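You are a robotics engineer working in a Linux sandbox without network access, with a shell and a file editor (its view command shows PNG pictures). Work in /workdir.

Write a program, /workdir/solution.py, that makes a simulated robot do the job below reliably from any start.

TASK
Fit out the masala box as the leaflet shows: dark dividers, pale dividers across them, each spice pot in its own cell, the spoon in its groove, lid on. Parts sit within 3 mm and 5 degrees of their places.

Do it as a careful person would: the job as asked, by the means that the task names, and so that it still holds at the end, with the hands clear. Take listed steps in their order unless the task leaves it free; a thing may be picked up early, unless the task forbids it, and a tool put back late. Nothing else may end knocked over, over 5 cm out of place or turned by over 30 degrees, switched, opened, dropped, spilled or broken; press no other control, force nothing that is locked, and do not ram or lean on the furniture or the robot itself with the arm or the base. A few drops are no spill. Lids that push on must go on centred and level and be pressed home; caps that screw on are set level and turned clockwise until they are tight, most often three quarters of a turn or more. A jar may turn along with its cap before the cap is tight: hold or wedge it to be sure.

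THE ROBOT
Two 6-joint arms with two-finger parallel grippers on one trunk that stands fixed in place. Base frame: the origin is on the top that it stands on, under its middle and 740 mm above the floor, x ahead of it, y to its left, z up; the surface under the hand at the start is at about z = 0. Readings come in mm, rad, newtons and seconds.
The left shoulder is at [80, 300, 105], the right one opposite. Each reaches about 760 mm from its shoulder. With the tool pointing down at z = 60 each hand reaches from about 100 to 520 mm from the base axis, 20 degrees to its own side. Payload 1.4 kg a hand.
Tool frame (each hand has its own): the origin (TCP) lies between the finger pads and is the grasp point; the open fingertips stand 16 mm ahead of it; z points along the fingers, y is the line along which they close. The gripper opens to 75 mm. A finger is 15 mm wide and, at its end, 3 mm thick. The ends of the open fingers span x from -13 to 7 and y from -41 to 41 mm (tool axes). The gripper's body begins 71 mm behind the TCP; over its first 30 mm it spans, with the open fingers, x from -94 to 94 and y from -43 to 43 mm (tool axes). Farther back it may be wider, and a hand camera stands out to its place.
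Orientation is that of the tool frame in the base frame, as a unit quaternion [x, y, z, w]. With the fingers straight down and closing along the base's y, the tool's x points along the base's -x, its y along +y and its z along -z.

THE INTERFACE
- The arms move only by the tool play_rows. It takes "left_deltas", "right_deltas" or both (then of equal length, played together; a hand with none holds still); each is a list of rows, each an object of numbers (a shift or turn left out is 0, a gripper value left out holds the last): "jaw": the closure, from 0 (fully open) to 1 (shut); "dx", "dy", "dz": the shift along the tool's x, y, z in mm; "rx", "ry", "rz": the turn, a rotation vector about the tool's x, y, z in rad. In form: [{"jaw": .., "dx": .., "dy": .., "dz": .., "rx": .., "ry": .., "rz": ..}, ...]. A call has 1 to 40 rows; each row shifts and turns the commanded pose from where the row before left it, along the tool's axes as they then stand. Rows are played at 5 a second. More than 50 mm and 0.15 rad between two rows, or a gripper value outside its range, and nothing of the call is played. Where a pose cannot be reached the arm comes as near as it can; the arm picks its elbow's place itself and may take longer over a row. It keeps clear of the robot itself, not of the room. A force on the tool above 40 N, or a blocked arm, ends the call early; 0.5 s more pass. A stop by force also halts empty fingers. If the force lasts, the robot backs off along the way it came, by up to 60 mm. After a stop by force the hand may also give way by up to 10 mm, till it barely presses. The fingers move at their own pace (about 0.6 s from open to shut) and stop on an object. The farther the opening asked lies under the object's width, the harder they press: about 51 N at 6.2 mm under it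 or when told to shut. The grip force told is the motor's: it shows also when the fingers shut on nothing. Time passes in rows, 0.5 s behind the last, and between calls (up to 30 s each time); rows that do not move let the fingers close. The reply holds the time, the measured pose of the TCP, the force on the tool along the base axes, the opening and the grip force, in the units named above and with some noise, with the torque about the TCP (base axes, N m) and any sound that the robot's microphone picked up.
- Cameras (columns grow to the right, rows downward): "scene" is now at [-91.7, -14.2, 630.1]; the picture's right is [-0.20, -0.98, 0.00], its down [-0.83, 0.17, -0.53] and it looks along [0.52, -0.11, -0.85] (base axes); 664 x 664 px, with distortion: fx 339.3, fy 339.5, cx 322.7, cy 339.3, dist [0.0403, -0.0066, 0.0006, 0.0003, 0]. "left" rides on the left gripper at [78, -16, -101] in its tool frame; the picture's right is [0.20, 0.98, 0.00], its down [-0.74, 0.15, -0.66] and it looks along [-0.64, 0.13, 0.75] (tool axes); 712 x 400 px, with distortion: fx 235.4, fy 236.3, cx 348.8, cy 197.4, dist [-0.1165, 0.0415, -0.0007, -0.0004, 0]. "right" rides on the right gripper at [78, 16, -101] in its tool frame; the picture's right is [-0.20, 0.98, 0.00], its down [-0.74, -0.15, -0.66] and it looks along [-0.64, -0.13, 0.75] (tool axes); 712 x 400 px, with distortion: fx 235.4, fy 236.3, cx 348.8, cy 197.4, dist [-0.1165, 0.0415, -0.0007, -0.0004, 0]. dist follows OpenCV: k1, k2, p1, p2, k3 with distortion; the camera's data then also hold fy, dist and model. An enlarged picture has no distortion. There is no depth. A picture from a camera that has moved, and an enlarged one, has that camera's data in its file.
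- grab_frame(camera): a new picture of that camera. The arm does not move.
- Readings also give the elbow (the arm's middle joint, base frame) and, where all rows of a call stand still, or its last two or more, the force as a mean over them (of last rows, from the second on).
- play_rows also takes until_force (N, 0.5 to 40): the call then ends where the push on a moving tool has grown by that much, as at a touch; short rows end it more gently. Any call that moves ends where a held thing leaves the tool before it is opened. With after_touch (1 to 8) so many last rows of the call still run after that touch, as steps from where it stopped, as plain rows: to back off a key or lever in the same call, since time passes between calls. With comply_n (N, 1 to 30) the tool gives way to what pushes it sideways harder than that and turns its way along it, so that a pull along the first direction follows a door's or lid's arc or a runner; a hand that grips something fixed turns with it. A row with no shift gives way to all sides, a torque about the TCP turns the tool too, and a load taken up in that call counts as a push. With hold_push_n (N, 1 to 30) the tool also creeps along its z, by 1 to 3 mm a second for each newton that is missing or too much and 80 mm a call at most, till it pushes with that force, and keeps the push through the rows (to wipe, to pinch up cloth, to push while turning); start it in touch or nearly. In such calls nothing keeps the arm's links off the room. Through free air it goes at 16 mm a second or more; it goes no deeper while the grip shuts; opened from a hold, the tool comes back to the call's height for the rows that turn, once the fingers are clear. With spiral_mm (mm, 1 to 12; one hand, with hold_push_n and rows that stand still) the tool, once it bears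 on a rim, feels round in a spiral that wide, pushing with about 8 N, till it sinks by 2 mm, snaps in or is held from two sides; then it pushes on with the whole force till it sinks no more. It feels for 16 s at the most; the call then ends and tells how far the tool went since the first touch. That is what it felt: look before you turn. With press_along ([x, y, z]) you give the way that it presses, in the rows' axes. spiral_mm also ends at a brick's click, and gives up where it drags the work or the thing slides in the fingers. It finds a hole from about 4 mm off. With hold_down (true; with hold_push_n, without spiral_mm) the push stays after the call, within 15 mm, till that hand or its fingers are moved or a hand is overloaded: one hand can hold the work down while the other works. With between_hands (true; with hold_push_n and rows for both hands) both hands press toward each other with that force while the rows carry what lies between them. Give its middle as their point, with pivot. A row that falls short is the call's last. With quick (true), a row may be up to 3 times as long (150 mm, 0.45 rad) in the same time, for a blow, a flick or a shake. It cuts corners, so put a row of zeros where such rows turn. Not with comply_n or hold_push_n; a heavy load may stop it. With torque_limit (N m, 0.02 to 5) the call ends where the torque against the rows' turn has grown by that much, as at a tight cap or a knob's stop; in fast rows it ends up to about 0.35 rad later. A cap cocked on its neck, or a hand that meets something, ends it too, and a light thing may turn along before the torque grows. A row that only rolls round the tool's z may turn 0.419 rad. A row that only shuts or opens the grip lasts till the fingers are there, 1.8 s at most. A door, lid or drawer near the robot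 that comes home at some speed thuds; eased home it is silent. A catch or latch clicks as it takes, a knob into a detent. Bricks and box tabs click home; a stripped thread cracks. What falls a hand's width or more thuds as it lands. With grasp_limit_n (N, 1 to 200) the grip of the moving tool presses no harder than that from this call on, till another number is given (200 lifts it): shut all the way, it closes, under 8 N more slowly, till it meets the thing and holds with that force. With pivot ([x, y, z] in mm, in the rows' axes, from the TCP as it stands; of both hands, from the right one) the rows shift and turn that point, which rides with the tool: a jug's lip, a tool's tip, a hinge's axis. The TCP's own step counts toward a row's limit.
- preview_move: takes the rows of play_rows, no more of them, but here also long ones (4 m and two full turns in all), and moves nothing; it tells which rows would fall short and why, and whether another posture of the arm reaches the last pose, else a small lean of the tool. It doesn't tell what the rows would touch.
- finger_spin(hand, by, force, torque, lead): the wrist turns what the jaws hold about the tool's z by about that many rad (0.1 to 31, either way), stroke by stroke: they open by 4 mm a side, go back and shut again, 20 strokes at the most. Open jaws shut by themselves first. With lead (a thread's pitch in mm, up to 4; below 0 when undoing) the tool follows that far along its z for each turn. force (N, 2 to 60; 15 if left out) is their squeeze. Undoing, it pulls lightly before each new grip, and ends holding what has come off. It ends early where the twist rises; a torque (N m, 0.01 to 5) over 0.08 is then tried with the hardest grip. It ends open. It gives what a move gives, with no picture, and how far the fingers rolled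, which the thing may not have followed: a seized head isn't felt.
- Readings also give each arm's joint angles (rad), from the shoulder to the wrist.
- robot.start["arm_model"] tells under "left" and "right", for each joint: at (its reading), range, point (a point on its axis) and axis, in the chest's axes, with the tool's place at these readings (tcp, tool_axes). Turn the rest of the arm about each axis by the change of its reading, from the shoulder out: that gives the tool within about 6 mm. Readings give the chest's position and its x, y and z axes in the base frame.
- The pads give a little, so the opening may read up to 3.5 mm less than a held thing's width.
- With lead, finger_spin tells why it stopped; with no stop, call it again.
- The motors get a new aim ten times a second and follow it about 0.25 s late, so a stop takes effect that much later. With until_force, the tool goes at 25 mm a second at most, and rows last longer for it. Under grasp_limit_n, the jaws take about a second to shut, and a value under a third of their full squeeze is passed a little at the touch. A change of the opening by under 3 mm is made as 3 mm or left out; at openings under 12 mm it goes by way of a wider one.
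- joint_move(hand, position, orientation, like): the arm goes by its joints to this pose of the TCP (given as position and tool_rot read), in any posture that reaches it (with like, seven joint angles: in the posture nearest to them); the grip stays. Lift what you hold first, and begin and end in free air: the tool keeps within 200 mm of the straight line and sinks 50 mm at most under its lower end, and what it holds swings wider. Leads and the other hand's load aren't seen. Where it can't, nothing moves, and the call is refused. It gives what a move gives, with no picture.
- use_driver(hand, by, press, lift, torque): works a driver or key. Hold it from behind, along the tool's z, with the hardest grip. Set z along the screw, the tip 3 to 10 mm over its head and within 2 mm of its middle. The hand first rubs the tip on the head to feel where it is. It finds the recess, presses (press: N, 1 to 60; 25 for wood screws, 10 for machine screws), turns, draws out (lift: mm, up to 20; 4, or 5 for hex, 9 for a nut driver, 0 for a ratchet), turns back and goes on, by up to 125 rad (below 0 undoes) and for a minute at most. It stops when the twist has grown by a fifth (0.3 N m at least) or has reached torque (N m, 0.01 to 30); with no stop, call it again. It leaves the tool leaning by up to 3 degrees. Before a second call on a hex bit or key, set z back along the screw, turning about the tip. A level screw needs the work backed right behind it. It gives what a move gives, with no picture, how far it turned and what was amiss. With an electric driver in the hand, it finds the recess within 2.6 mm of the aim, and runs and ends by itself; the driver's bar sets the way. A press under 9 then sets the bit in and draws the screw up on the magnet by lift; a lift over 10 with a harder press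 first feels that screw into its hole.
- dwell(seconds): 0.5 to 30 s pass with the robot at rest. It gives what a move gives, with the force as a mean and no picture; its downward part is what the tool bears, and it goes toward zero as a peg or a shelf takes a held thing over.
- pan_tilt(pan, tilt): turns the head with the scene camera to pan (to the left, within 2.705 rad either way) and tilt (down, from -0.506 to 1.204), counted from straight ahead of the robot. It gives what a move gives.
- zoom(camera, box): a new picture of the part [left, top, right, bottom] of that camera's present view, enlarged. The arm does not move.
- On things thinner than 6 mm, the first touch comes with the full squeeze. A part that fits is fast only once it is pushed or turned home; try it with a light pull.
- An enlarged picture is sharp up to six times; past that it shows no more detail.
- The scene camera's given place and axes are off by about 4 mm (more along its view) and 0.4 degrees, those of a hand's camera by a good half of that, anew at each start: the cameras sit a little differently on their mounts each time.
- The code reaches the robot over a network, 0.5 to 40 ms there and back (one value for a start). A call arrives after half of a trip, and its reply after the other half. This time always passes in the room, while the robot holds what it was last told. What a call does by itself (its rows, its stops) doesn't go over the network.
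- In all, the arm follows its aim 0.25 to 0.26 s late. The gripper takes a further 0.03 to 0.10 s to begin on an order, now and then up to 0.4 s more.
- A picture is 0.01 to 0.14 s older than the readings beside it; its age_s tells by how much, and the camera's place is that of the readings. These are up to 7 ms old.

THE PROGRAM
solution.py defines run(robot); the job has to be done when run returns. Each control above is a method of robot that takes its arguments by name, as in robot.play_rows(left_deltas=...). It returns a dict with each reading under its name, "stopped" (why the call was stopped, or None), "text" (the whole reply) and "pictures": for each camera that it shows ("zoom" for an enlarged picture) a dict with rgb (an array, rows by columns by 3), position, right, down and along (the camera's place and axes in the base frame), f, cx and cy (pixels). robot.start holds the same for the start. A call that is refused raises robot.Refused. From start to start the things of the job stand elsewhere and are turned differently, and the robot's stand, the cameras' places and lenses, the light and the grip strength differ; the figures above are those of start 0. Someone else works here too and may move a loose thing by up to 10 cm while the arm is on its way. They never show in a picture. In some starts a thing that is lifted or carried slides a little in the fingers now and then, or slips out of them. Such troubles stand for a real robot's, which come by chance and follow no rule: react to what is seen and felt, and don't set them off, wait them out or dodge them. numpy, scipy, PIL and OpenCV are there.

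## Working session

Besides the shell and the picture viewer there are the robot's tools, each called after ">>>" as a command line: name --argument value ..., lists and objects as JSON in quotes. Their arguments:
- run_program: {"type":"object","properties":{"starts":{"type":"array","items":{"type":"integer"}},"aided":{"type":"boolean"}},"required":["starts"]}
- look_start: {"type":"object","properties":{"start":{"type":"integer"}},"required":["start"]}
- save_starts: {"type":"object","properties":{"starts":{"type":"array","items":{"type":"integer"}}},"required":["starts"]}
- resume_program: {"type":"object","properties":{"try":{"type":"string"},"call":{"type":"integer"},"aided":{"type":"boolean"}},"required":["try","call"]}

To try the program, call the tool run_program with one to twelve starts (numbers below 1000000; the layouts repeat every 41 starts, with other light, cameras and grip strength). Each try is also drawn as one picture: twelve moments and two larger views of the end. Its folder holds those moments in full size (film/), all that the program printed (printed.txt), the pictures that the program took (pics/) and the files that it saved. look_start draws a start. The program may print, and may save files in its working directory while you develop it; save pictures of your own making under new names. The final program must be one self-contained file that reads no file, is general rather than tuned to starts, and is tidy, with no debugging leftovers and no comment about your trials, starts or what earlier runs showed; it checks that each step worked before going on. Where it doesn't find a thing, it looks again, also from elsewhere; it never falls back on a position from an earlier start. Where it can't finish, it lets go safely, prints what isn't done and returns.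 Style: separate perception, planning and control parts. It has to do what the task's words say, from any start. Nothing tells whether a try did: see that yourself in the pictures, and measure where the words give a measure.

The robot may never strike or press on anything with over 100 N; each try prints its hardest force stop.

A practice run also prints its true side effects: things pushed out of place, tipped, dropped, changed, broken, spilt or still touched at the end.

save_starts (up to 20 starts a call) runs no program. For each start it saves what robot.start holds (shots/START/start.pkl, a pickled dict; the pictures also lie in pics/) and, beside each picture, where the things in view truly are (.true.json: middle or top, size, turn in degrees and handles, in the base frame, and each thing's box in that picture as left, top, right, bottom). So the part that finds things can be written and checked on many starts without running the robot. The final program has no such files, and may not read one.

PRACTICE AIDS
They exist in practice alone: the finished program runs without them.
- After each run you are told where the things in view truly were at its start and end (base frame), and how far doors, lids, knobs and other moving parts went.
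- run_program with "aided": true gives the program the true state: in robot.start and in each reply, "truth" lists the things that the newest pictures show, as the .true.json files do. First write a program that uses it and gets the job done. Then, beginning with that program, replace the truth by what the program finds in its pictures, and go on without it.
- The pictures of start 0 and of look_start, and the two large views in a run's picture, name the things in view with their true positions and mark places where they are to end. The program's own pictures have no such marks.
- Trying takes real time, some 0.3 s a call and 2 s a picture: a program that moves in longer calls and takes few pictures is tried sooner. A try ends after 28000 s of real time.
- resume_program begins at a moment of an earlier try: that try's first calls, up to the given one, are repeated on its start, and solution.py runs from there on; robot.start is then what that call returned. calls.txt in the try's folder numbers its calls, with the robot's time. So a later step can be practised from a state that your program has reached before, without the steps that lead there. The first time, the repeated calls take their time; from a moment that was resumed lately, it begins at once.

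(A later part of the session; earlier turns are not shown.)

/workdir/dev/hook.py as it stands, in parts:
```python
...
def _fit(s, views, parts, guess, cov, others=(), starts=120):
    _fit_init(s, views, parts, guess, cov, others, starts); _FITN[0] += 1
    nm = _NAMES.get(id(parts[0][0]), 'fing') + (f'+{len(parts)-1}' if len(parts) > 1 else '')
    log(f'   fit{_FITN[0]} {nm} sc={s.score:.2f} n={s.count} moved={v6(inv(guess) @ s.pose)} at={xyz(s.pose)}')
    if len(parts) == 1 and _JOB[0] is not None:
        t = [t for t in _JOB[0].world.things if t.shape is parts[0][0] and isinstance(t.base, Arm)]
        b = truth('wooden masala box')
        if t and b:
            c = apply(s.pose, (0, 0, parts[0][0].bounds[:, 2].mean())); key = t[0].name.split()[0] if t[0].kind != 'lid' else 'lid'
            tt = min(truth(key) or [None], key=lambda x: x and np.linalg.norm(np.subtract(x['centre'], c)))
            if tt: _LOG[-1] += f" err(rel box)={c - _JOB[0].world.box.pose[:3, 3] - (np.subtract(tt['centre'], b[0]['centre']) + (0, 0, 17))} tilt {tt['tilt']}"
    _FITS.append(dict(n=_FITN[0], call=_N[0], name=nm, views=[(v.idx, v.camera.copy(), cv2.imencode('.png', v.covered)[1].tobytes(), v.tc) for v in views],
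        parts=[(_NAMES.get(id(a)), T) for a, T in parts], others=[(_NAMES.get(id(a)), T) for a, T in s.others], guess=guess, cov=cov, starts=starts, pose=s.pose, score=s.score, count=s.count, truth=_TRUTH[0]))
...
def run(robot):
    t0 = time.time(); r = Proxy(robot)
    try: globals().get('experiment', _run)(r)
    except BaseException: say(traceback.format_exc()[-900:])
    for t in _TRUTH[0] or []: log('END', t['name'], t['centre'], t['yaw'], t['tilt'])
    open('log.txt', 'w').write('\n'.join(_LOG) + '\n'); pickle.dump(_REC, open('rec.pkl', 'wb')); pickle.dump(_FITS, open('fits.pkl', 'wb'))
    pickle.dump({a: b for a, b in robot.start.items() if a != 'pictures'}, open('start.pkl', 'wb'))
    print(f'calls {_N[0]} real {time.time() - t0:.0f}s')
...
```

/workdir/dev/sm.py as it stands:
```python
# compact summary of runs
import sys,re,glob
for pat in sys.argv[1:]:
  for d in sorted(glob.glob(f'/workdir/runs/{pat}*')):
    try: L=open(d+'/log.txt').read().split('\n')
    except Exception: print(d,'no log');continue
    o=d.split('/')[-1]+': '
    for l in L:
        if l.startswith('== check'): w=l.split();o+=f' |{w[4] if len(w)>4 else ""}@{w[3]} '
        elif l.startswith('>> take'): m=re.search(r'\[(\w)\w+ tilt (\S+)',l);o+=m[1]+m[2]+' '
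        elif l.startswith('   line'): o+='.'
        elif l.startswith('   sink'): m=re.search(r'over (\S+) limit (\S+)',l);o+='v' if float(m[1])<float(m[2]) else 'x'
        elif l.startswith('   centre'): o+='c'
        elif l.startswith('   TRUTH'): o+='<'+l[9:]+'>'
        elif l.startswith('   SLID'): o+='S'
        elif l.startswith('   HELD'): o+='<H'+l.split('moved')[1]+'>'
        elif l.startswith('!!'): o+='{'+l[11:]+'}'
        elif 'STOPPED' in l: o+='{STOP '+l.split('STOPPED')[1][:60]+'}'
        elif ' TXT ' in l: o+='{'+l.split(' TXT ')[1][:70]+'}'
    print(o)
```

>>> run_program --starts '[1,2,3,6,7,8,9,10,11,13,14,15]' --aided true

```text
start 1: the program ran to its end; ended at 614 s after 478 calls; force stops 0; side effects: none; picture: runs/016_start1/film.png
truly, at the start (base frame, mm): wooden masala box middle [327.0, -53.0, 17.0], turned -89.0 degrees; dark divider middle [414.0, 191.0, 19.0], turned -13.0 degrees; pale divider middle [401.0, 136.0, 19.0], turned -13.0 degrees; dark divider middle [407.0, 164.0, 19.0], turned -13.0 degrees; pale divider middle [395.0, 109.0, 19.0], turned -13.0 degrees; yellow turmeric pot middle [100.0, -148.0, 21.0], turned -101.0 degrees; red chilli pot middle [469.0, 402.0, 21.0], turned -67.0 degrees; green cardamom pot middle [221.0, -394.0, 21.0], turned -97.0 degrees; black mustard pot middle [142.0, 70.0, 21.0], turned -172.0 degrees; white salt pot middle [306.0, 318.0, 21.0], turned 24.0 degrees; brown cumin pot middle [218.0, -488.0, 21.0], turned 103.0 degrees; orange mace pot middle [229.0, 464.0, 21.0], turned -94.0 degrees; pink rose petal pot middle [199.0, 154.0, 21.0], turned 26.0 degrees; beige sesame pot middle [548.0, 279.0, 21.0], turned 4.0 degrees; little wooden spice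 spoon middle [166.0, -69.0, 16.0], turned -83.0 degrees; glazed masala box lid middle [390.0, -327.0, 28.0], turned 4.0 degrees
truly, at the end (base frame, mm): wooden masala box middle [327.0, -53.0, 17.0], turned -89.0 degrees; dark divider middle [372.0, -52.0, 19.0], turned -89.0 degrees; pale divider middle [343.0, -82.0, 19.0], turned 1.0 degrees; dark divider middle [313.0, -53.0, 19.0], turned -89.0 degrees; pale divider middle [342.0, -24.0, 19.0], turned 1.0 degrees; yellow turmeric pot middle [399.0, 7.0, 27.0], turned -56.0 degrees; red chilli pot middle [400.0, -51.0, 27.0], turned -140.0 degrees; green cardamom pot middle [402.0, -110.0, 27.0], turned -140.0 degrees; black mustard pot middle [340.0, 6.0, 27.0], turned -140.0 degrees; white salt pot middle [342.0, -53.0, 27.0], turned -14.0 degrees; brown cumin pot middle [342.0, -111.0, 27.0], turned -166.0 degrees; orange mace pot middle [284.0, 4.0, 27.0], turned 67.0 degrees; pink rose petal pot middle [283.0, -53.0, 27.0], turned -2.0 degrees; beige sesame pot middle [285.0, -111.0, 27.0], turned -38.0 degrees; little wooden spice spoon middle [237.0, -54.0, 24.0], turned -90.0 degrees; glazed masala box lid middle [326.0, -54.0, 52.0], turned -89.0 degrees
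calls 478 real 845s

start 2: the program ran to its end; ended at 464 s after 401 calls; force stops 0; side effects: none; picture: runs/016_start2/film.png
truly, at the start (base frame, mm): wooden masala box middle [387.0, 135.0, 17.0], turned -85.0 degrees; dark divider middle [348.0, 388.0, 19.0], turned 19.0 degrees; pale divider middle [366.0, 335.0, 19.0], turned 19.0 degrees; dark divider middle [357.0, 361.0, 19.0], turned 19.0 degrees; pale divider middle [375.0, 308.0, 19.0], turned 19.0 degrees; yellow turmeric pot middle [170.0, 293.0, 21.0], turned -31.0 degrees; red chilli pot middle [151.0, 491.0, 21.0], turned -130.0 degrees; green cardamom pot middle [183.0, -150.0, 21.0], turned -56.0 degrees; white salt pot middle [280.0, 585.0, 21.0], turned 166.0 degrees; brown cumin pot middle [213.0, 16.0, 21.0], turned 64.0 degrees; orange mace pot middle [97.0, 101.0, 21.0], turned 75.0 degrees; pink rose petal pot middle [583.0, 502.0, 21.0], turned -134.0 degrees; beige sesame pot middle [303.0, 484.0, 21.0], turned -87.0 degrees; little wooden spice spoon middle [199.0, 189.0, 16.0], turned -127.0 degrees; glazed masala box lid middle [473.0, -235.0, 28.0], turned -81.0 degrees; divider rest middle [361.0, 348.0, 8.0], turned -71.0 degrees
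truly, at the end (base frame, mm): wooden masala box middle [387.0, 136.0, 17.0], turned -85.0 degrees; dark divider middle [432.0, 140.0, 19.0], turned -85.0 degrees; pale divider middle [405.0, 109.0, 19.0], turned 5.0 degrees; dark divider middle [374.0, 134.0, 19.0], turned -85.0 degrees; pale divider middle [400.0, 165.0, 19.0], turned 5.0 degrees; yellow turmeric pot middle [456.0, 200.0, 27.0], turned -53.0 degrees; red chilli pot middle [460.0, 142.0, 27.0], turned 114.0 degrees; green cardamom pot middle [464.0, 86.0, 27.0], turned -36.0 degrees; black mustard pot middle [396.0, 194.0, 27.0], turned -39.0 degrees; white salt pot middle [401.0, 138.0, 27.0], turned 21.0 degrees; brown cumin pot middle [409.0, 80.0, 27.0], turned 84.0 degrees; orange mace pot middle [340.0, 190.0, 27.0], turned 137.0 degrees; pink rose petal pot middle [345.0, 130.0, 27.0], turned -99.0 degrees; beige sesame pot middle [350.0, 74.0, 27.0], turned 112.0 degrees; little wooden spice spoon middle [297.0, 128.0, 24.0], turned -85.0 degrees; glazed masala box lid middle [473.0, -235.0, 28.0], turned -81.0 degrees
Traceback (most recent call last):
  File "solution.py", line 1912, in run
    try: globals().get('experiment', _run)(r)
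         ~~~~~~~~~~~~~~~~~~~~~~~~~~~~~~~~~^^^
  File "solution.py", line 1811, in run
    job.bring(thing, target)
    ~~~~~~~~~^^^^^^^^^^^^^^^
  File "solution.py", line 1881, in g
    return f(s, *a, **k)
  File "solution.py", line 1785, in bring
    self.take(thing, transfer)
    ~~~~~~~~~^^^^^^^^^^^^^^^^^
  File "solution.py", line 1881, in g
    return f(s, *a, **k)
  File "solution.py", line 1651, in take
    raise Trouble(f"the fingers do not get down to the {thing.name}")
<run_path>.Trouble: the fingers do not get down to the spoon

calls 401 real 685s

start 3: the program ran to its end; ended at 542 s after 432 calls; force stops 0; side effects: none; picture: runs/016_start3/film.png
truly, at the start (base frame, mm): wooden masala box middle [413.0, -97.0, 17.0], turned -98.0 degrees; dark divider middle [425.0, 131.0, 19.0], turned -2.0 degrees; pale divider middle [423.0, 75.0, 19.0], turned -2.0 degrees; dark divider middle [424.0, 103.0, 19.0], turned -2.0 degrees; pale divider middle [422.0, 47.0, 19.0], turned -2.0 degrees; yellow turmeric pot middle [470.0, -281.0, 21.0], turned -48.0 degrees; red chilli pot middle [281.0, 312.0, 21.0], turned 152.0 degrees; green cardamom pot middle [168.0, -536.0, 21.0], turned 52.0 degrees; black mustard pot middle [139.0, 197.0, 21.0], turned 134.0 degrees; white salt pot middle [489.0, 309.0, 21.0], turned 30.0 degrees; brown cumin pot middle [214.0, -350.0, 21.0], turned 68.0 degrees; orange mace pot middle [200.0, 11.0, 21.0], turned -56.0 degrees; pink rose petal pot middle [257.0, 178.0, 21.0], turned -66.0 degrees; beige sesame pot middle [412.0, 220.0, 21.0], turned 169.0 degrees; little wooden spice spoon middle [182.0, -141.0, 16.0], turned -101.0 degrees; glazed masala box lid middle [413.0, -486.0,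 28.0], turned -105.0 degrees
truly, at the end (base frame, mm): wooden masala box middle [413.0, -94.0, 17.0], turned -99.0 degrees; dark divider middle [400.0, -92.0, 19.0], turned -99.0 degrees; pale divider middle [433.0, -68.0, 19.0], turned -9.0 degrees; dark divider middle [457.0, -101.0, 19.0], turned 81.0 degrees; pale divider middle [424.0, -125.0, 19.0], turned -9.0 degrees; yellow turmeric pot middle [494.0, -47.0, 27.0], turned -26.0 degrees; red chilli pot middle [486.0, -105.0, 27.0], turned 69.0 degrees; green cardamom pot middle [475.0, -162.0, 27.0], turned 164.0 degrees; black mustard pot middle [437.0, -41.0, 27.0], turned 35.0 degrees; white salt pot middle [427.0, -96.0, 27.0], turned -38.0 degrees; brown cumin pot middle [419.0, -153.0, 27.0], turned 150.0 degrees; orange mace pot middle [380.0, -32.0, 27.0], turned -109.0 degrees; pink rose petal pot middle [371.0, -88.0, 27.0], turned -89.0 degrees; beige sesame pot middle [361.0, -145.0, 27.0], turned 131.0 degrees; glazed masala box lid middle [412.0, -94.0, 52.0], turned -99.0 degrees
calls 432 real 727s

start 6: the program ran to its end; ended at 668 s after 853 calls; force stops 1, the hardest at 40 N; side effects: none; picture: runs/016_start6/film.png
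truly, at the start (base frame, mm): wooden masala box middle [409.0, 160.0, 17.0], turned -89.0 degrees; dark divider middle [403.0, 397.0, 19.0], turned 18.0 degrees; pale divider middle [420.0, 343.0, 19.0], turned 18.0 degrees; dark divider middle [411.0, 370.0, 19.0], turned 18.0 degrees; pale divider middle [428.0, 317.0, 19.0], turned 18.0 degrees; yellow turmeric pot middle [134.0, -95.0, 21.0], turned 165.0 degrees; red chilli pot middle [161.0, 231.0, 21.0], turned -172.0 degrees; green cardamom pot middle [141.0, 73.0, 21.0], turned 179.0 degrees; black mustard pot middle [494.0, 631.0, 21.0], turned 99.0 degrees; white salt pot middle [172.0, 570.0, 21.0], turned 166.0 degrees; brown cumin pot middle [258.0, -5.0, 21.0], turned -158.0 degrees; orange mace pot middle [87.0, 458.0, 21.0], turned -16.0 degrees; pink rose petal pot middle [273.0, 392.0, 21.0], turned -106.0 degrees; little wooden spice spoon middle [235.0, 211.0, 16.0], turned -73.0 degrees; glazed masala box lid middle [420.0, -100.0, 28.0], turned 0.0 degrees; divider rest middle [415.0, 357.0, 8.0], turned -72.0 degrees
truly, at the end (base frame, mm): wooden masala box middle [409.0, 163.0, 17.0], turned -89.0 degrees; pale divider middle [426.0, 133.0, 19.0], turned 1.0 degrees; dark divider middle [396.0, 162.0, 19.0], turned -89.0 degrees; pale divider middle [425.0, 191.0, 19.0], turned 1.0 degrees; yellow turmeric pot middle [483.0, 220.0, 27.0], turned -134.0 degrees; red chilli pot middle [484.0, 164.0, 27.0], turned -78.0 degrees; green cardamom pot middle [484.0, 106.0, 27.0], turned -165.0 degrees; black mustard pot middle [424.0, 220.0, 27.0], turned 55.0 degrees; white salt pot middle [425.0, 163.0, 27.0], turned -29.0 degrees; brown cumin pot middle [426.0, 103.0, 27.0], turned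 126.0 degrees; orange mace pot middle [366.0, 218.0, 27.0], turned -136.0 degrees; pink rose petal pot middle [368.0, 162.0, 27.0], turned 90.0 degrees; beige sesame pot middle [369.0, 104.0, 27.0], turned 16.0 degrees; glazed masala box lid middle [410.0, 163.0, 52.0], turned 91.0 degrees; little spoon rest middle [235.0, 211.0, 6.0], turned -73.0 degrees
solution.py", line 1912, in run
    try: globals().get('experiment', _run)(r)
         ~~~~~~~~~~~~~~~~~~~~~~~~~~~~~~~~~^^^
  File "solution.py", line 1811, in run
    job.bring(thing, target)
    ~~~~~~~~~^^^^^^^^^^^^^^^
  File "solution.py", line 1881, in g
    return f(s, *a, **k)
  File "solution.py", line 1781, in bring
    self.find([box, thing])
    ~~~~~~~~~^^^^^^^^^^^^^^
  File "solution.py", line 1615, in find
    for camera in self.lookouts():
                  ~~~~~~~~~~~~~^^
  File "solution.py", line 1609, in lookouts
    self.hands.travel(arm, q, FULL_OPENING)
    ~~~~~~~~~~~~~~~~~^^^^^^^^^^^^^^^^^^^^^^
  File "solution.py", line 1530, in travel
    raise Trouble(stopped)
<run_path>.Trouble: stopped in row 2 (left hand): the force on the tool passed its limit at 40 N (the readings are from after the stop) (hand on the other arm); the commanded pose is now the measured one

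calls 853 real 1157s

start 7: the program ran to its end; ended at 555 s after 524 calls; force stops 0; side effects: masala lid is still touched; picture: runs/016_start7/film.png
truly, at the start (base frame, mm): wooden masala box middle [391.0, -54.0, 17.0], turned -93.0 degrees; dark divider middle [406.0, 182.0, 19.0], turned 12.0 degrees; pale divider middle [417.0, 127.0, 19.0], turned 12.0 degrees; dark divider middle [412.0, 154.0, 19.0], turned 12.0 degrees; pale divider middle [423.0, 100.0, 19.0], turned 12.0 degrees; yellow turmeric pot middle [139.0, -96.0, 21.0], turned 138.0 degrees; red chilli pot middle [513.0, 258.0, 21.0], turned 74.0 degrees; green cardamom pot middle [151.0, -205.0, 21.0], turned 161.0 degrees; black mustard pot middle [237.0, 117.0, 21.0], turned -115.0 degrees; white salt pot middle [337.0, 408.0, 21.0], turned 107.0 degrees; brown cumin pot middle [196.0, -301.0, 21.0], turned 67.0 degrees; orange mace pot middle [129.0, 35.0, 21.0], turned 81.0 degrees; pink rose petal pot middle [329.0, 260.0, 21.0], turned -14.0 degrees; beige sesame pot middle [422.0, 283.0, 21.0], turned 136.0 degrees; little wooden spice spoon middle [231.0, -85.0, 16.0], turned -102.0 degrees; glazed masala box lid middle [420.0, -308.0, 28.0], turned -6.0 degrees
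truly, at the end (base frame, mm): wooden masala box middle [391.0, -54.0, 17.0], turned -93.0 degrees; dark divider middle [436.0, -57.0, 19.0], turned -93.0 degrees; pale divider middle [405.0, -84.0, 19.0], turned -3.0 degrees; dark divider middle [378.0, -53.0, 19.0], turned -93.0 degrees; pale divider middle [409.0, -26.0, 19.0], turned -3.0 degrees; yellow turmeric pot middle [470.0, -3.0, 27.0], turned 178.0 degrees; red chilli pot middle [464.0, -57.0, 27.0], turned -3.0 degrees; green cardamom pot middle [459.0, -117.0, 27.0], turned 83.0 degrees; black mustard pot middle [411.0, 3.0, 27.0], turned -104.0 degrees; white salt pot middle [406.0, -55.0, 27.0], turned 44.0 degrees; brown cumin pot middle [404.0, -114.0, 27.0], turned 154.0 degrees; orange mace pot middle [354.0, 6.0, 27.0], turned 3.0 degrees; pink rose petal pot middle [348.0, -51.0, 27.0], turned -47.0 degrees; beige sesame pot middle [345.0, -110.0, 27.0], turned 88.0 degrees; little wooden spice spoon middle [302.0, -49.0, 24.0], turned -93.0 degrees; glazed masala box lid middle [226.0, -596.0, 115.0], turned -8.0 degrees
Traceback (most recent call last):
  File "solution.py", line 1912, in run
    try: globals().get('experiment', _run)(r)
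         ~~~~~~~~~~~~~~~~~~~~~~~~~~~~~~~~~^^^
  File "solution.py", line 1811, in run
    job.bring(thing, target)
    ~~~~~~~~~^^^^^^^^^^^^^^^
  File "solution.py", line 1881, in g
    return f(s, *a, **k)
  File "solution.py", line 1781, in bring
    self.find([box, thing])
    ~~~~~~~~~^^^^^^^^^^^^^^
  File "solution.py", line 1619, in find
    raise Trouble("nowhere to be seen: " + ", ".join(thing.name for thing in things if not thing.known))
<run_path>.Trouble: nowhere to be seen: box

calls 524 real 883s

start 8: the program ran to its end; ended at 618 s after 537 calls; force stops 0; side effects: none; picture: runs/016_start8/film.png
truly, at the start (base frame, mm): wooden masala box middle [428.0, -52.0, 17.0], turned -93.0 degrees; dark divider middle [429.0, 161.0, 19.0], turned -2.0 degrees; pale divider middle [427.0, 105.0, 19.0], turned -2.0 degrees; dark divider middle [428.0, 133.0, 19.0], turned -2.0 degrees; pale divider middle [426.0, 77.0, 19.0], turned -2.0 degrees; yellow turmeric pot middle [250.0, -260.0, 21.0], turned 113.0 degrees; red chilli pot middle [526.0, 243.0, 21.0], turned 79.0 degrees; green cardamom pot middle [231.0, -383.0, 21.0], turned -96.0 degrees; black mustard pot middle [269.0, 420.0, 21.0], turned -159.0 degrees; white salt pot middle [408.0, 385.0, 21.0], turned 4.0 degrees; brown cumin pot middle [149.0, -192.0, 21.0], turned -122.0 degrees; orange mace pot middle [417.0, 217.0, 21.0], turned -2.0 degrees; pink rose petal pot middle [125.0, 99.0, 21.0], turned -112.0 degrees; beige sesame pot middle [269.0, 126.0, 21.0], turned 12.0 degrees; little wooden spice spoon middle [247.0, -96.0, 16.0], turned -124.0 degrees; glazed masala box lid middle [405.0, -294.0, 28.0], turned -4.0 degrees
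truly, at the end (base frame, mm): wooden masala box middle [428.0, -49.0, 17.0], turned -93.0 degrees; dark divider middle [473.0, -52.0, 19.0], turned -93.0 degrees; pale divider middle [442.0, -80.0, 19.0], turned -3.0 degrees; dark divider middle [415.0, -49.0, 19.0], turned -93.0 degrees; pale divider middle [446.0, -22.0, 19.0], turned -3.0 degrees; yellow turmeric pot middle [503.0, 6.0, 27.0], turned 154.0 degrees; red chilli pot middle [499.0, -53.0, 27.0], turned 32.0 degrees; green cardamom pot middle [497.0, -111.0, 27.0], turned 5.0 degrees; black mustard pot middle [446.0, 7.0, 27.0], turned 153.0 degrees; white salt pot middle [444.0, -50.0, 27.0], turned -54.0 degrees; brown cumin pot middle [441.0, -109.0, 27.0], turned -94.0 degrees; orange mace pot middle [388.0, 11.0, 27.0], turned 38.0 degrees; pink rose petal pot middle [386.0, -48.0, 27.0], turned -160.0 degrees; beige sesame pot middle [382.0, -105.0, 27.0], turned -6.0 degrees; little wooden spice spoon middle [338.0, -44.0, 24.0], turned -93.0 degrees; glazed masala box lid middle [428.0, -49.0, 52.0], turned 86.0 degrees
calls 537 real 892s

start 9: the program ran to its end; ended at 194 s after 173 calls; force stops 0; side effects: none; picture: runs/016_start9/film.png
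truly, at the start (base frame, mm): wooden masala box middle [388.0, 72.0, 17.0], turned -93.0 degrees; dark divider middle [421.0, 286.0, 19.0], turned -2.0 degrees; pale divider middle [419.0, 230.0, 19.0], turned -2.0 degrees; dark divider middle [420.0, 258.0, 19.0], turned -2.0 degrees; pale divider middle [418.0, 202.0, 19.0], turned -2.0 degrees; yellow turmeric pot middle [149.0, -242.0, 21.0], turned -67.0 degrees; red chilli pot middle [343.0, 517.0, 21.0], turned 73.0 degrees; green cardamom pot middle [142.0, -91.0, 21.0], turned -74.0 degrees; white salt pot middle [229.0, 281.0, 21.0], turned -16.0 degrees; brown cumin pot middle [97.0, 62.0, 21.0], turned 149.0 degrees; orange mace pot middle [394.0, 416.0, 21.0], turned -174.0 degrees; pink rose petal pot middle [403.0, 339.0, 21.0], turned 177.0 degrees; beige sesame pot middle [483.0, 380.0, 21.0], turned -24.0 degrees; little wooden spice spoon middle [190.0, 123.0, 16.0], turned -97.0 degrees; glazed masala box lid middle [385.0, -254.0, 28.0], turned 12.0 degrees; divider rest middle [419.0, 244.0, 8.0], turned -92.0 degrees
truly, at the end (base frame, mm): wooden masala box middle [387.0, 72.0, 17.0], turned -93.0 degrees; dark divider middle [432.0, 70.0, 19.0], turned -93.0 degrees; pale divider middle [402.0, 42.0, 19.0], turned -3.0 degrees; dark divider middle [374.0, 73.0, 19.0], turned -93.0 degrees; pale divider middle [405.0, 100.0, 19.0], turned -3.0 degrees; yellow turmeric pot middle [149.0, -242.0, 21.0], turned -67.0 degrees; red chilli pot middle [343.0, 517.0, 21.0], turned 73.0 degrees; green cardamom pot middle [142.0, -91.0, 21.0], turned -74.0 degrees; black mustard pot middle [197.0, 385.0, 21.0], turned -164.0 degrees; white salt pot middle [229.0, 281.0, 21.0], turned -16.0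 degrees; brown cumin pot middle [97.0, 62.0, 21.0], turned 149.0 degrees; orange mace pot middle [394.0, 416.0, 21.0], turned -174.0 degrees; pink rose petal pot middle [403.0, 339.0, 21.0], turned 177.0 degrees; beige sesame pot middle [483.0, 380.0, 21.0], turned -24.0 degrees; little wooden spice spoon middle [190.0, 123.0, 16.0], turned -97.0 degrees; glazed masala box lid middle [385.0, -254.0, 28.0], turned 12.0 degrees
Traceback (most recent call last):
  File "solution.py", line 1912, in run
    try: globals().get('experiment', _run)(r)
         ~~~~~~~~~~~~~~~~~~~~~~~~~~~~~~~~~^^^
  File "solution.py", line 1811, in run
    job.bring(thing, target)
    ~~~~~~~~~^^^^^^^^^^^^^^^
  File "solution.py", line 1881, in g
    return f(s, *a, **k)
  File "solution.py", line 1785, in bring
    self.take(thing, transfer)
    ~~~~~~~~~^^^^^^^^^^^^^^^^^
  File "solution.py", line 1881, in g
    return f(s, *a, **k)
  File "solution.py", line 1645, in take
    at = self.sight(arm, stand) @ place
         ~~~~~~~~~~^^^^^^^^^^^^
  File "solution.py", line 1636, in sight
    raise Trouble(f"the {stand.name} is not where it was")
<run_path>.Trouble: the yellow pot is not where it was

calls 173 real 355s

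start 10: the program ran to its end; ended at 548 s after 538 calls; force stops 0; side effects: masala lid is still touched; picture: runs/016_start10/film.png
truly, at the start (base frame, mm): wooden masala box middle [397.0, -135.0, 17.0], turned -83.0 degrees; dark divider middle [459.0, 113.0, 19.0], turned -7.0 degrees; pale divider middle [452.0, 58.0, 19.0], turned -7.0 degrees; dark divider middle [455.0, 85.0, 19.0], turned -7.0 degrees; pale divider middle [448.0, 30.0, 19.0], turned -7.0 degrees; yellow turmeric pot middle [173.0, -281.0, 21.0], turned 178.0 degrees; red chilli pot middle [175.0, 22.0, 21.0], turned -152.0 degrees; green cardamom pot middle [174.0, -499.0, 21.0], turned -157.0 degrees; black mustard pot middle [275.0, 47.0, 21.0], turned -64.0 degrees; white salt pot middle [373.0, 217.0, 21.0], turned 176.0 degrees; brown cumin pot middle [196.0, -357.0, 21.0], turned 58.0 degrees; orange mace pot middle [132.0, -90.0, 21.0], turned 180.0 degrees; pink rose petal pot middle [606.0, 159.0, 21.0], turned 97.0 degrees; beige sesame pot middle [106.0, 125.0, 21.0], turned -41.0 degrees; little wooden spice spoon middle [226.0, -109.0, 16.0], turned -96.0 degrees; glazed masala box lid middle [409.0, -452.0, 28.0], turned -15.0 degrees
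truly, at the end (base frame, mm): wooden masala box middle [397.0, -134.0, 17.0], turned -83.0 degrees; dark divider middle [441.0, -129.0, 19.0], turned -83.0 degrees; pale divider middle [417.0, -161.0, 19.0], turned 7.0 degrees; dark divider middle [384.0, -136.0, 19.0], turned -83.0 degrees; pale divider middle [409.0, -104.0, 19.0], turned 7.0 degrees; yellow turmeric pot middle [463.0, -69.0, 27.0], turned 5.0 degrees; red chilli pot middle [470.0, -126.0, 27.0], turned -160.0 degrees; green cardamom pot middle [478.0, -182.0, 27.0], turned 179.0 degrees; black mustard pot middle [406.0, -76.0, 27.0], turned -103.0 degrees; white salt pot middle [413.0, -133.0, 27.0], turned 169.0 degrees; brown cumin pot middle [420.0, -190.0, 27.0], turned 170.0 degrees; orange mace pot middle [348.0, -81.0, 27.0], turned 126.0 degrees; pink rose petal pot middle [355.0, -140.0, 27.0], turned 74.0 degrees; beige sesame pot middle [361.0, -197.0, 27.0], turned -80.0 degrees; little wooden spice spoon middle [307.0, -144.0, 24.0], turned -83.0 degrees; glazed masala box lid middle [244.0, -587.0, 121.0], turned -3.0 degrees
Traceback (most recent call last):
  File "solution.py", line 1912, in run
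    try: globals().get('experiment', _run)(r)
         ~~~~~~~~~~~~~~~~~~~~~~~~~~~~~~~~~^^^
  File "solution.py", line 1811, in run
    job.bring(thing, target)
    ~~~~~~~~~^^^^^^^^^^^^^^^
  File "solution.py", line 1881, in g
    return f(s, *a, **k)
  File "solution.py", line 1781, in bring
    self.find([box, thing])
    ~~~~~~~~~^^^^^^^^^^^^^^
  File "solution.py", line 1619, in find
    raise Trouble("nowhere to be seen: " + ", ".join(thing.name for thing in things if not thing.known))
<run_path>.Trouble: nowhere to be seen: box

calls 538 real 875s

start 11: the program ran to its end; ended at 199 s after 204 calls; force stops 0; side effects: none; picture: runs/016_start11/film.png
truly, at the start (base frame, mm): wooden masala box middle [374.0, -262.0, 17.0], turned -93.0 degrees; dark divider middle [359.0, -7.0, 19.0], turned -6.0 degrees; pale divider middle [353.0, -63.0, 19.0], turned -6.0 degrees; dark divider middle [356.0, -35.0, 19.0], turned -6.0 degrees; pale divider middle [350.0, -91.0, 19.0], turned -6.0 degrees; red chilli pot middle [138.0, 154.0, 21.0], turned -171.0 degrees; green cardamom pot middle [179.0, -534.0, 21.0], turned -65.0 degrees; black mustard pot middle [183.0, 47.0, 21.0], turned 99.0 degrees; white salt pot middle [136.0, -46.0, 21.0], turned -64.0 degrees; brown cumin pot middle [151.0, -176.0, 21.0], turned 2.0 degrees; orange mace pot middle [327.0, 92.0, 21.0], turned -73.0 degrees; pink rose petal pot middle [600.0, 87.0, 21.0], turned 43.0 degrees; beige sesame pot middle [498.0, 99.0, 21.0], turned -129.0 degrees; little wooden spice spoon middle [217.0, -263.0, 16.0], turned -99.0 degrees; glazed masala box lid middle [423.0, -539.0, 28.0], turned 8.0 degrees; little spoon rest middle [217.0, -263.0, 6.0], turned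 -99.0 degrees
truly, at the end (base frame, mm): wooden masala box middle [374.0, -263.0, 17.0], turned -92.0 degrees; dark divider middle [419.0, -265.0, 19.0], turned 88.0 degrees; pale divider middle [389.0, -293.0, 19.0], turned -2.0 degrees; dark divider middle [361.0, -263.0, 19.0], turned 88.0 degrees; pale divider middle [391.0, -235.0, 19.0], turned -2.0 degrees; yellow turmeric pot middle [144.0, -370.0, 21.0], turned -160.0 degrees; red chilli pot middle [138.0, 154.0, 21.0], turned -171.0 degrees; green cardamom pot middle [179.0, -534.0, 21.0], turned -65.0 degrees; black mustard pot middle [183.0, 47.0, 21.0], turned 99.0 degrees; white salt pot middle [136.0, -46.0, 21.0], turned -64.0 degrees; brown cumin pot middle [151.0, -176.0, 21.0], turned 2.0 degrees; orange mace pot middle [327.0, 92.0, 21.0], turned -73.0 degrees; pink rose petal pot middle [600.0, 87.0, 21.0], turned 43.0 degrees; beige sesame pot middle [498.0, 99.0, 21.0], turned -129.0 degrees; little wooden spice spoon middle [217.0, -263.0, 16.0], turned -99.0 degrees; glazed masala box lid middle [423.0, -539.0, 28.0], turned 8.0 degrees
Traceback (most recent call last):
  File "solution.py", line 1912, in run
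    try: globals().get('experiment', _run)(r)
         ~~~~~~~~~~~~~~~~~~~~~~~~~~~~~~~~~^^^
  File "solution.py", line 1811, in run
    job.bring(thing, target)
    ~~~~~~~~~^^^^^^^^^^^^^^^
  File "solution.py", line 1881, in g
    return f(s, *a, **k)
  File "solution.py", line 1785, in bring
    self.take(thing, transfer)
    ~~~~~~~~~^^^^^^^^^^^^^^^^^
  File "solution.py", line 1881, in g
    return f(s, *a, **k)
  File "solution.py", line 1651, in take
    raise Trouble(f"the fingers do not get down to the {thing.name}")
<run_path>.Trouble: the fingers do not get down to the yellow pot

calls 204 real 380s

start 13: the program ran to its end; ended at 400 s after 354 calls; force stops 0; side effects: masala mace is still touched; picture: runs/016_start13/film.png
truly, at the start (base frame, mm): wooden masala box middle [393.0, -168.0, 17.0], turned -91.0 degrees; dark divider middle [436.0, 96.0, 19.0], turned 3.0 degrees; pale divider middle [439.0, 40.0, 19.0], turned 3.0 degrees; dark divider middle [437.0, 68.0, 19.0], turned 3.0 degrees; pale divider middle [440.0, 12.0, 19.0], turned 3.0 degrees; yellow turmeric pot middle [214.0, -346.0, 21.0], turned -170.0 degrees; red chilli pot middle [222.0, -16.0, 21.0], turned -3.0 degrees; green cardamom pot middle [141.0, -439.0, 21.0], turned -143.0 degrees; black mustard pot middle [112.0, -164.0, 21.0], turned 8.0 degrees; white salt pot middle [153.0, 192.0, 21.0], turned 58.0 degrees; brown cumin pot middle [238.0, -463.0, 21.0], turned 52.0 degrees; orange mace pot middle [510.0, 232.0, 21.0], turned -179.0 degrees; pink rose petal pot middle [85.0, 70.0, 21.0], turned -85.0 degrees; beige sesame pot middle [218.0, 95.0, 21.0], turned -7.0 degrees; little wooden spice spoon middle [227.0, -187.0, 16.0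], turned -92.0 degrees; glazed masala box lid middle [410.0, -447.0, 28.0], turned 0.0 degrees
truly, at the end (base frame, mm): wooden masala box middle [391.0, -166.0, 17.0], turned -91.0 degrees; dark divider middle [435.0, -168.0, 19.0], turned 89.0 degrees; pale divider middle [406.0, -196.0, 19.0], turned -1.0 degrees; dark divider middle [377.0, -166.0, 19.0], turned 88.0 degrees; pale divider middle [407.0, -138.0, 19.0], turned -2.0 degrees; yellow turmeric pot middle [466.0, -112.0, 27.0], turned -95.0 degrees; red chilli pot middle [464.0, -170.0, 27.0], turned -5.0 degrees; green cardamom pot middle [462.0, -226.0, 27.0], turned -159.0 degrees; black mustard pot middle [408.0, -110.0, 27.0], turned -8.0 degrees; white salt pot middle [406.0, -168.0, 27.0], turned 41.0 degrees; brown cumin pot middle [405.0, -225.0, 27.0], turned 142.0 degrees; orange mace pot middle [264.0, 470.0, 116.0], turned -108.0 degrees; pink rose petal pot middle [85.0, 70.0, 21.0], turned -85.0 degrees; beige sesame pot middle [218.0, 95.0, 21.0], turned -7.0 degrees; little wooden spice spoon middle [227.0, -187.0, 16.0], turned -92.0 degrees; glazed masala box lid middle [410.0, -447.0, 28.0], turned 0.0 degrees
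e 1811, in run
    job.bring(thing, target)
    ~~~~~~~~~^^^^^^^^^^^^^^^
  File "solution.py", line 1881, in g
    return f(s, *a, **k)
  File "solution.py", line 1781, in bring
    self.find([box, thing])
    ~~~~~~~~~^^^^^^^^^^^^^^
  File "solution.py", line 1616, in find
    self.eyes.survey(camera)
    ~~~~~~~~~~~~~~~~^^^^^^^^
  File "solution.py", line 1046, in survey
    self._search_pots(arm, view, brightness)
    ~~~~~~~~~~~~~~~~~^^^^^^^^^^^^^^^^^^^^^^^
  File "solution.py", line 1090, in _search_pots
    fit = Fit([near], alone(POT), place, cov, self.world.around())
  File "solution.py", line 1870, in _fit
    if tt: _LOG[-1] += f" err(rel box)={c - _JOB[0].world.box.pose[:3, 3] - (np.subtract(tt['centre'], b[0]['centre']) + (0, 0, 17))} tilt {tt['tilt']}"
                                            ~~~~~~~~~~~~~~~~~~~~~~^^^^^^^
TypeError: 'NoneType' object is not subscriptable

calls 354 real 616s

start 14: the program ran to its end; ended at 460 s after 390 calls; force stops 0; side effects: none; picture: runs/016_start14/film.png
truly, at the start (base frame, mm): wooden masala box middle [420.0, -82.0, 17.0], turned -84.0 degrees; dark divider middle [346.0, 192.0, 19.0], turned -13.0 degrees; pale divider middle [333.0, 137.0, 19.0], turned -13.0 degrees; dark divider middle [340.0, 164.0, 19.0], turned -13.0 degrees; pale divider middle [327.0, 110.0, 19.0], turned -13.0 degrees; yellow turmeric pot middle [133.0, -493.0, 21.0], turned 168.0 degrees; red chilli pot middle [248.0, 46.0, 21.0], turned -178.0 degrees; green cardamom pot middle [262.0, -256.0, 21.0], turned -79.0 degrees; black mustard pot middle [499.0, 174.0, 21.0], turned -67.0 degrees; white salt pot middle [418.0, 283.0, 21.0], turned -174.0 degrees; brown cumin pot middle [500.0,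 -257.0, 21.0], turned 41.0 degrees; orange mace pot middle [119.0, -67.0, 21.0], turned 1.0 degrees; pink rose petal pot middle [310.0, 351.0, 21.0], turned -23.0 degrees; beige sesame pot middle [124.0, 176.0, 21.0], turned 169.0 degrees; little wooden spice spoon middle [244.0, -131.0, 16.0], turned -116.0 degrees; glazed masala box lid middle [497.0, -482.0, 28.0], turned -111.0 degrees
truly, at the end (base frame, mm): wooden masala box middle [418.0, -81.0, 17.0], turned -84.0 degrees; dark divider middle [463.0, -76.0, 19.0], turned -84.0 degrees; pale divider middle [431.0, -51.0, 19.0], turned 6.0 degrees; dark divider middle [405.0, -82.0, 19.0], turned -84.0 degrees; pale divider middle [437.0, -108.0, 19.0], turned 6.0 degrees; yellow turmeric pot middle [485.0, -17.0, 27.0], turned -81.0 degrees; red chilli pot middle [492.0, -74.0, 27.0], turned -172.0 degrees; green cardamom pot middle [497.0, -131.0, 27.0], turned -28.0 degrees; black mustard pot middle [426.0, -22.0, 27.0], turned -76.0 degrees; white salt pot middle [432.0, -78.0, 27.0], turned 147.0 degrees; brown cumin pot middle [438.0, -137.0, 27.0], turned 79.0 degrees; orange mace pot middle [369.0, -27.0, 27.0], turned -53.0 degrees; pink rose petal pot middle [375.0, -86.0, 27.0], turned -77.0 degrees; beige sesame pot middle [124.0, 176.0, 21.0], turned 169.0 degrees; little wooden spice spoon middle [244.0, -131.0, 16.0], turned -116.0 degrees; glazed masala box lid middle [497.0, -482.0, 28.0], turned -111.0 degrees
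Traceback (most recent call last):
  File "solution.py", line 1912, in run
    try: globals().get('experiment', _run)(r)
         ~~~~~~~~~~~~~~~~~~~~~~~~~~~~~~~~~^^^
  File "solution.py", line 1811, in run
    job.bring(thing, target)
    ~~~~~~~~~^^^^^^^^^^^^^^^
  File "solution.py", line 1881, in g
    return f(s, *a, **k)
  File "solution.py", line 1785, in bring
    self.take(thing, transfer)
    ~~~~~~~~~^^^^^^^^^^^^^^^^^
  File "solution.py", line 1881, in g
    return f(s, *a, **k)
  File "solution.py", line 1651, in take
    raise Trouble(f"the fingers do not get down to the {thing.name}")
<run_path>.Trouble: the fingers do not get down to the beige pot

calls 390 real 642s

start 15: the program ran to its end; ended at 401 s after 397 calls; force stops 0; side effects: none; picture: runs/016_start15/film.png
truly, at the start (base frame, mm): wooden masala box middle [393.0, 218.0, 17.0], turned -177.0 degrees; dark divider middle [401.0, 493.0, 19.0], turned 6.0 degrees; pale divider middle [407.0, 437.0, 19.0], turned 6.0 degrees; dark divider middle [404.0, 465.0, 19.0], turned 6.0 degrees; pale divider middle [410.0, 409.0, 19.0], turned 6.0 degrees; yellow turmeric pot middle [181.0, 75.0, 21.0], turned 22.0 degrees; red chilli pot middle [312.0, 616.0, 21.0], turned 102.0 degrees; green cardamom pot middle [235.0, -142.0, 21.0], turned -73.0 degrees; black mustard pot middle [65.0, 474.0, 21.0], turned 167.0 degrees; white salt pot middle [210.0, 695.0, 21.0], turned -83.0 degrees; brown cumin pot middle [242.0, -31.0, 21.0], turned 7.0 degrees; orange mace pot middle [398.0, 608.0, 21.0], turned 152.0 degrees; pink rose petal pot middle [216.0, 402.0, 21.0], turned 100.0 degrees; beige sesame pot middle [482.0, 674.0, 21.0], turned -5.0 degrees; little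 wooden spice spoon middle [250.0, 208.0, 16.0], turned -77.0 degrees; glazed masala box lid middle [439.0, -105.0, 28.0], turned -173.0 degrees
truly, at the end (base frame, mm): wooden masala box middle [392.0, 215.0, 17.0], turned -177.0 degrees; dark divider middle [395.0, 170.0, 19.0], turned 3.0 degrees; pale divider middle [422.0, 200.0, 19.0], turned -86.0 degrees; dark divider middle [391.0, 227.0, 19.0], turned 3.0 degrees; pale divider middle [364.0, 197.0, 19.0], turned -87.0 degrees; yellow turmeric pot middle [454.0, 145.0, 27.0], turned 56.0 degrees; red chilli pot middle [397.0, 140.0, 27.0], turned 29.0 degrees; green cardamom pot middle [338.0, 139.0, 27.0], turned -26.0 degrees; black mustard pot middle [451.0, 202.0, 27.0], turned 171.0 degrees; white salt pot middle [210.0, 695.0, 21.0], turned -83.0 degrees; brown cumin pot middle [242.0, -31.0, 21.0], turned 7.0 degrees; pink rose petal pot middle [216.0, 402.0, 21.0], turned 100.0 degrees; beige sesame pot middle [482.0, 674.0, 21.0], turned -5.0 degrees; little wooden spice spoon middle [250.0, 208.0, 16.0], turned -77.0 degrees; glazed masala box lid middle [439.0, -105.0, 28.0], turned -173.0 degrees; little spoon rest middle [250.0, 208.0, 6.0], turned -77.0 degrees
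Traceback (most recent call last):
  File "solution.py", line 1912, in run
    try: globals().get('experiment', _run)(r)
         ~~~~~~~~~~~~~~~~~~~~~~~~~~~~~~~~~^^^
  File "solution.py", line 1811, in run
    job.bring(thing, target)
    ~~~~~~~~~^^^^^^^^^^^^^^^
  File "solution.py", line 1881, in g
    return f(s, *a, **k)
  File "solution.py", line 1785, in bring
    self.take(thing, transfer)
    ~~~~~~~~~^^^^^^^^^^^^^^^^^
  File "solution.py", line 1881, in g
    return f(s, *a, **k)
  File "solution.py", line 1645, in take
    at = self.sight(arm, stand) @ place
         ~~~~~~~~~~^^^^^^^^^^^^
  File "solution.py", line 1636, in sight
    raise Trouble(f"the {stand.name} is not where it was")
<run_path>.Trouble: the white pot is not where it was

calls 397 real 661s
```

```bash
cd /workdir; sed -i 's/except BaseException: say(traceback.format_exc()\[-900:\])/except BaseException: log(traceback.format_exc()); print(traceback.format_exc().split("\\n")[-2][:100])/' dev/hook.py; sed -i 's/        if t and b:/        if t and b and _JOB[0].world.box.known:/' dev/hook.py; python3 dev/sm.py 016 | sed 's/<H[^>]*>/H/g' | cut -c1-1100
```

```text
016_start1:  |dark@31 l23 H....xxx..vv |dark@82 l23 H...xvv |pale@111 l23 H...vxv |pale@140 l23 ..xvv |yellow@166 l16 H..vvccc |red@188 l23 H....vxvc |green@215 r0 H...vvc |black@244 r8 <black mustard pot [142.0, 70.0, 21.0] -> [92.0, 149.0, 21.0] yaw -172.0->-171.0 tilt 0>{the black pot is not where it was}l8 H...vvcc |white@273 l16 {STOP  stopped in row 5 (left hand): the held thing left the tool;}{the white pot slipped out of the fingers}l16 H....vvcc |brown@314 r16 H....vvc |orange@337 l0 {STOP  stopped in row 5 (left hand): the held thing left the tool;}{the orange pot slipped out of the fingers}l0 H..vvcc |pink@374 r16 ....vvc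 |beige@399 l16 H....vvc |spoon@422 r0 ....vvc |lid@447 r0 H......vv
016_start10:  |dark@35 l36 H.H...vv |dark@70 l23 H...xvv |pale@101 r30 H....xvv |pale@144 r23 H..xvv |yellow@171 r-10 H....vvc |red@194 r16 H...vvc |green@215 r0 H...vvc |black@236 r8 H..vvccc |white@261 l30 <white salt pot [373.0, 217.0, 21.0] -> [322.0, 204.0, 21.0] yaw 176.0->178.0 tilt 0>{the white pot is not where it was}<white salt pot [322.0, 204.0, 21.0] -> [312.0, 201.0, 21.0] yaw 178.0->178.0 tilt 0>r30 H..vvccc |brown@293 r8 H..vvc |orange@311 r0 H....vvc |pink@333 l30 H....vvc |beige@360 r16 H...vvccc |spoon@386 r0 ...vvc |lid@408 r0 H..{the box is not where it was}H{nowhere to be seen: box}{nowhere to be seen: box}
016_start11:  |dark@71 r23 H.S.vv |dark@101 r23 H..xvv |pale@127 r23 ..xvv |pale@156 r23 ..xvv |yellow@182 r0 {right hand out of reach, approached as far as the arm can: row 2 (row }{right hand out of reach, approached as far as the arm can: row 1 (row }{the fingers do not get down to the yellow pot}r0 {right hand out of reach, approached as far as the arm can: row 3 (row }{right hand out of reach, approached as far as the arm can: row 1 (row }{right hand out of reach, approached as far as the arm can: row 1 (row }{right hand out of reach, approached as far as the arm can: row 1 (row }{right hand out of reach, approached as far as the arm can: row 1 (row }{right hand out of reach, approached as far as the arm can: row 1 (row }{the fingers do not get down to the yellow pot}r0 {right hand out of reach, approached as far as the arm can: row 2 (row }{right hand out of reach, approached as far as the arm can: row 5 (row }{right hand out of reach, approached as far as the arm can: row 1 (row }{the fingers do not get down to the yellow pot}
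016_start13:  |dark@38 r30 H....xSxvvH |dark@87 r23 H...xxvv |pale@120 r23 ..xxvv |pale@151 r23 ...xxvv |yellow@184 r16 H...vvccc |red@213 r16 H..vvc |green@232 r0 H...vvccc |black@259 r8 ...vvccc |white@284 r16 HS...vvc |brown@306 r8 H..vvc |orange@326 l23 H{the box is not where it was}H
016_start14:  |dark@25 l30 H...xvv |dark@60 l23 ..xxvv |pale@92 l23 H..vv |pale@116 r23 H...xxx....vvH |yellow@174 r23 <brown cumin pot [500.0, -257.0, 21.0] -> [417.0, -239.0, 21.0] yaw 41.0->42.0 tilt 0>H.....vvc |red@199 r23 H...vvc |green@219 r16 ....vvcc |black@247 l23 ...vvc |white@270 l30 ..Svvc |brown@289 r8 {the brown pot is not where it was}r8 ....vvcc |orange@321 r8 .....vvcH |pink@347 l23 ...vvc |beige@368 r23 {right hand out of reach, approached as far as the arm can: row 2 (row }{the fingers do not get down to the beige pot}r23 {right hand out of reach, approached as far as the arm can: row 1 (row }{the fingers do not get down to the beige pot}r23 {right hand out of reach, approached as far as the arm can: row 2 (row }{the fingers do not get down to the beige pot}
016_start15:  |dark@65 l23 H..vv |dark@98 l23 H...Svv |pale@124 l23 H..xxx...vv |pale@168 l23 H..xvv |yellow@195 l8 ..vvccc |red@217 l8 H..vvc |green@237 l16 H....vvccc |black@263 l0 H...vvcc |white@285 l16 {the white pot is not where it was}{left hand out of reach, approached as far as the arm can: row 14 (row }{left hand out of reach, approached as far as the arm can: row 2 (row 2}{left hand out of reach, approached as far as the arm can: row 2 (row 2}l16 {left hand out of reach, approached as far as the arm can: row 4 (row 4}{left hand out of reach, approached as far as the arm can: row 7 (row 7}{the white pot is not where it was}{left hand out of reach, approached as far as the arm can: row 1 (row 1}l16 {left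 hand out of reach, approached as far as the arm can: row 2 (row 2}{left hand out of reach, approached as far as the arm can: row 1 (row 1}{the white pot is not where it was}
016_start2:  |dark@29 l23 H..xxx....xvv |dark@82 l23 H..vv |pale@107 l23 H..vv |pale@130 l23 ..vv |yellow@153 l-10 <yellow turmeric pot [170.0, 293.0, 21.0] -> [261.0, 306.0, 21.0] yaw -31.0->-28.0 tilt 0>{the yellow pot is not where it was}l8 H..vvcc |red@200 l16 H..vvc |green@218 l16 HS..vvcH |black@238 l8 H..vvc |white@256 l0 H..vvc |brown@274 l8 H..vvcc |orange@294 l0 H.H.vvccc |pink@316 l36 H..vvc |beige@336 l0 H..vvc |spoon@355 l0 ....vvcSr30 {the fingers do not get down to the spoon}r30 {the fingers do not get down to the spoon}
016_start3:  |dark@35 l23 H.H...vv |dark@70 r36 H..vv |pale@101 l23 HS...vv |pale@128 r23 ....xvv |yellow@163 r23 H..vvc |red@183 l42 H.....vvc |green@208 r16 H..vvc |black@228 r23 HS....vvc |white@253 l30 H....vvcc |brown@278 r8 H..vvc |orange@297 r8 H...vvccc |pink@323 r23 H...vvc |beige@346 l30 H...vvc |spoon@367 r0 ....vvc |lid@392 r16 {STOP  stopped in row 8 (right hand): the held thing left the tool}H{stopped in row 8 (right hand): the held thing left the tool; the commanded pose is now the measured one}r16 ....vv
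016_start6:  |dark@30 l23 ..xxvv |dark@65 l23 ....vv |pale@96 l23 ..vv |pale@119 l23 ..vv |yellow@142 l8 H...vvcccH |red@170 l-10 H....vvcccH |green@196 l16 ...vvcc |black@219 l30 H..vvc |white@238 l0 H...vvc |brown@261 l0 ...vvc |orange@281 l0 H..vvcH |pink@300 l0 H...vvccc |beige@325 l30 ....vvc |spoon@348 l0 ...vvc |lid@372 l30 H....vv{the box is not where it was}{left hand out of reach, approached as far as the arm can: row 14 (row }{left hand out of reach, approached as far as the arm can: row 3 (row 3}{left hand out of reach, approached as far as the arm can: row 1 (row 1}{left hand out of reach, approached as far as the arm can: row 1 (row 1}{right hand out of reach, approached as far as the arm can: row 10 (row}{left hand out of reach, approached as far as the arm can: row 1 (row 1}{right hand out of reach, approached as far as the arm can: row 3 (row }{left hand out of reach, approached as far as the arm can: row 1 (row 1}{right hand out of reach, approached as far as the arm can: row 4 (row }{nowhere to be seen: box, lid}{right hand out of reach, approached as far as the ar
016_start7:  |dark@28 l23 H....vv |dark@66 l23 H....xxvv |pale@101 l23 H...vv |pale@127 l23 ..vv |yellow@150 l23 H....vvcH |red@175 l30 H.....vvc |green@199 r16 H..vvccc |black@230 l16 H...vvcc |white@255 l23 H..vvc |brown@275 r8 H.....xvvc |orange@302 l0 H....vvc |pink@325 l16 H...vvc |beige@345 l23 H...vvc |spoon@366 r0 .....vvccc |lid@398 r16 H..{the box is not where it was}{nowhere to be seen: box}{nowhere to be seen: box}
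016_start8:  |dark@29 l30 H...xxx...vv |dark@79 l23 H....xxvv |pale@115 l30 ...vv |pale@143 l23 ....xxx.xxx...vv |yellow@203 r30 H.....vvccHl30 ......vvcccH |red@272 l36 H...vvcH |green@293 r16 H....vvc |black@316 l16 H...vvcH |white@337 l23 {STOP  stopped in row 5 (left hand): the held thing left the tool;}{the white pot slipped out of the fingers}l23 H.....vvccc |brown@379 r8 ....vvc |orange@402 l8 ...vvcH |pink@426 r8 H.....vvc |beige@452 r16 H...vvc |spoon@473 r0 ......vvccc |lid@508 r16 HS.....vv
016_start9:  |dark@30 l23 H...xxvv |dark@68 l23 H..vv |pale@91 l23 H..vv |pale@114 l23 ...xxx..vv |yellow@158 l42 {the yellow pot is not where it was}l42 {the yellow pot is not where it was}l42 {the yellow pot is not where it was}
```

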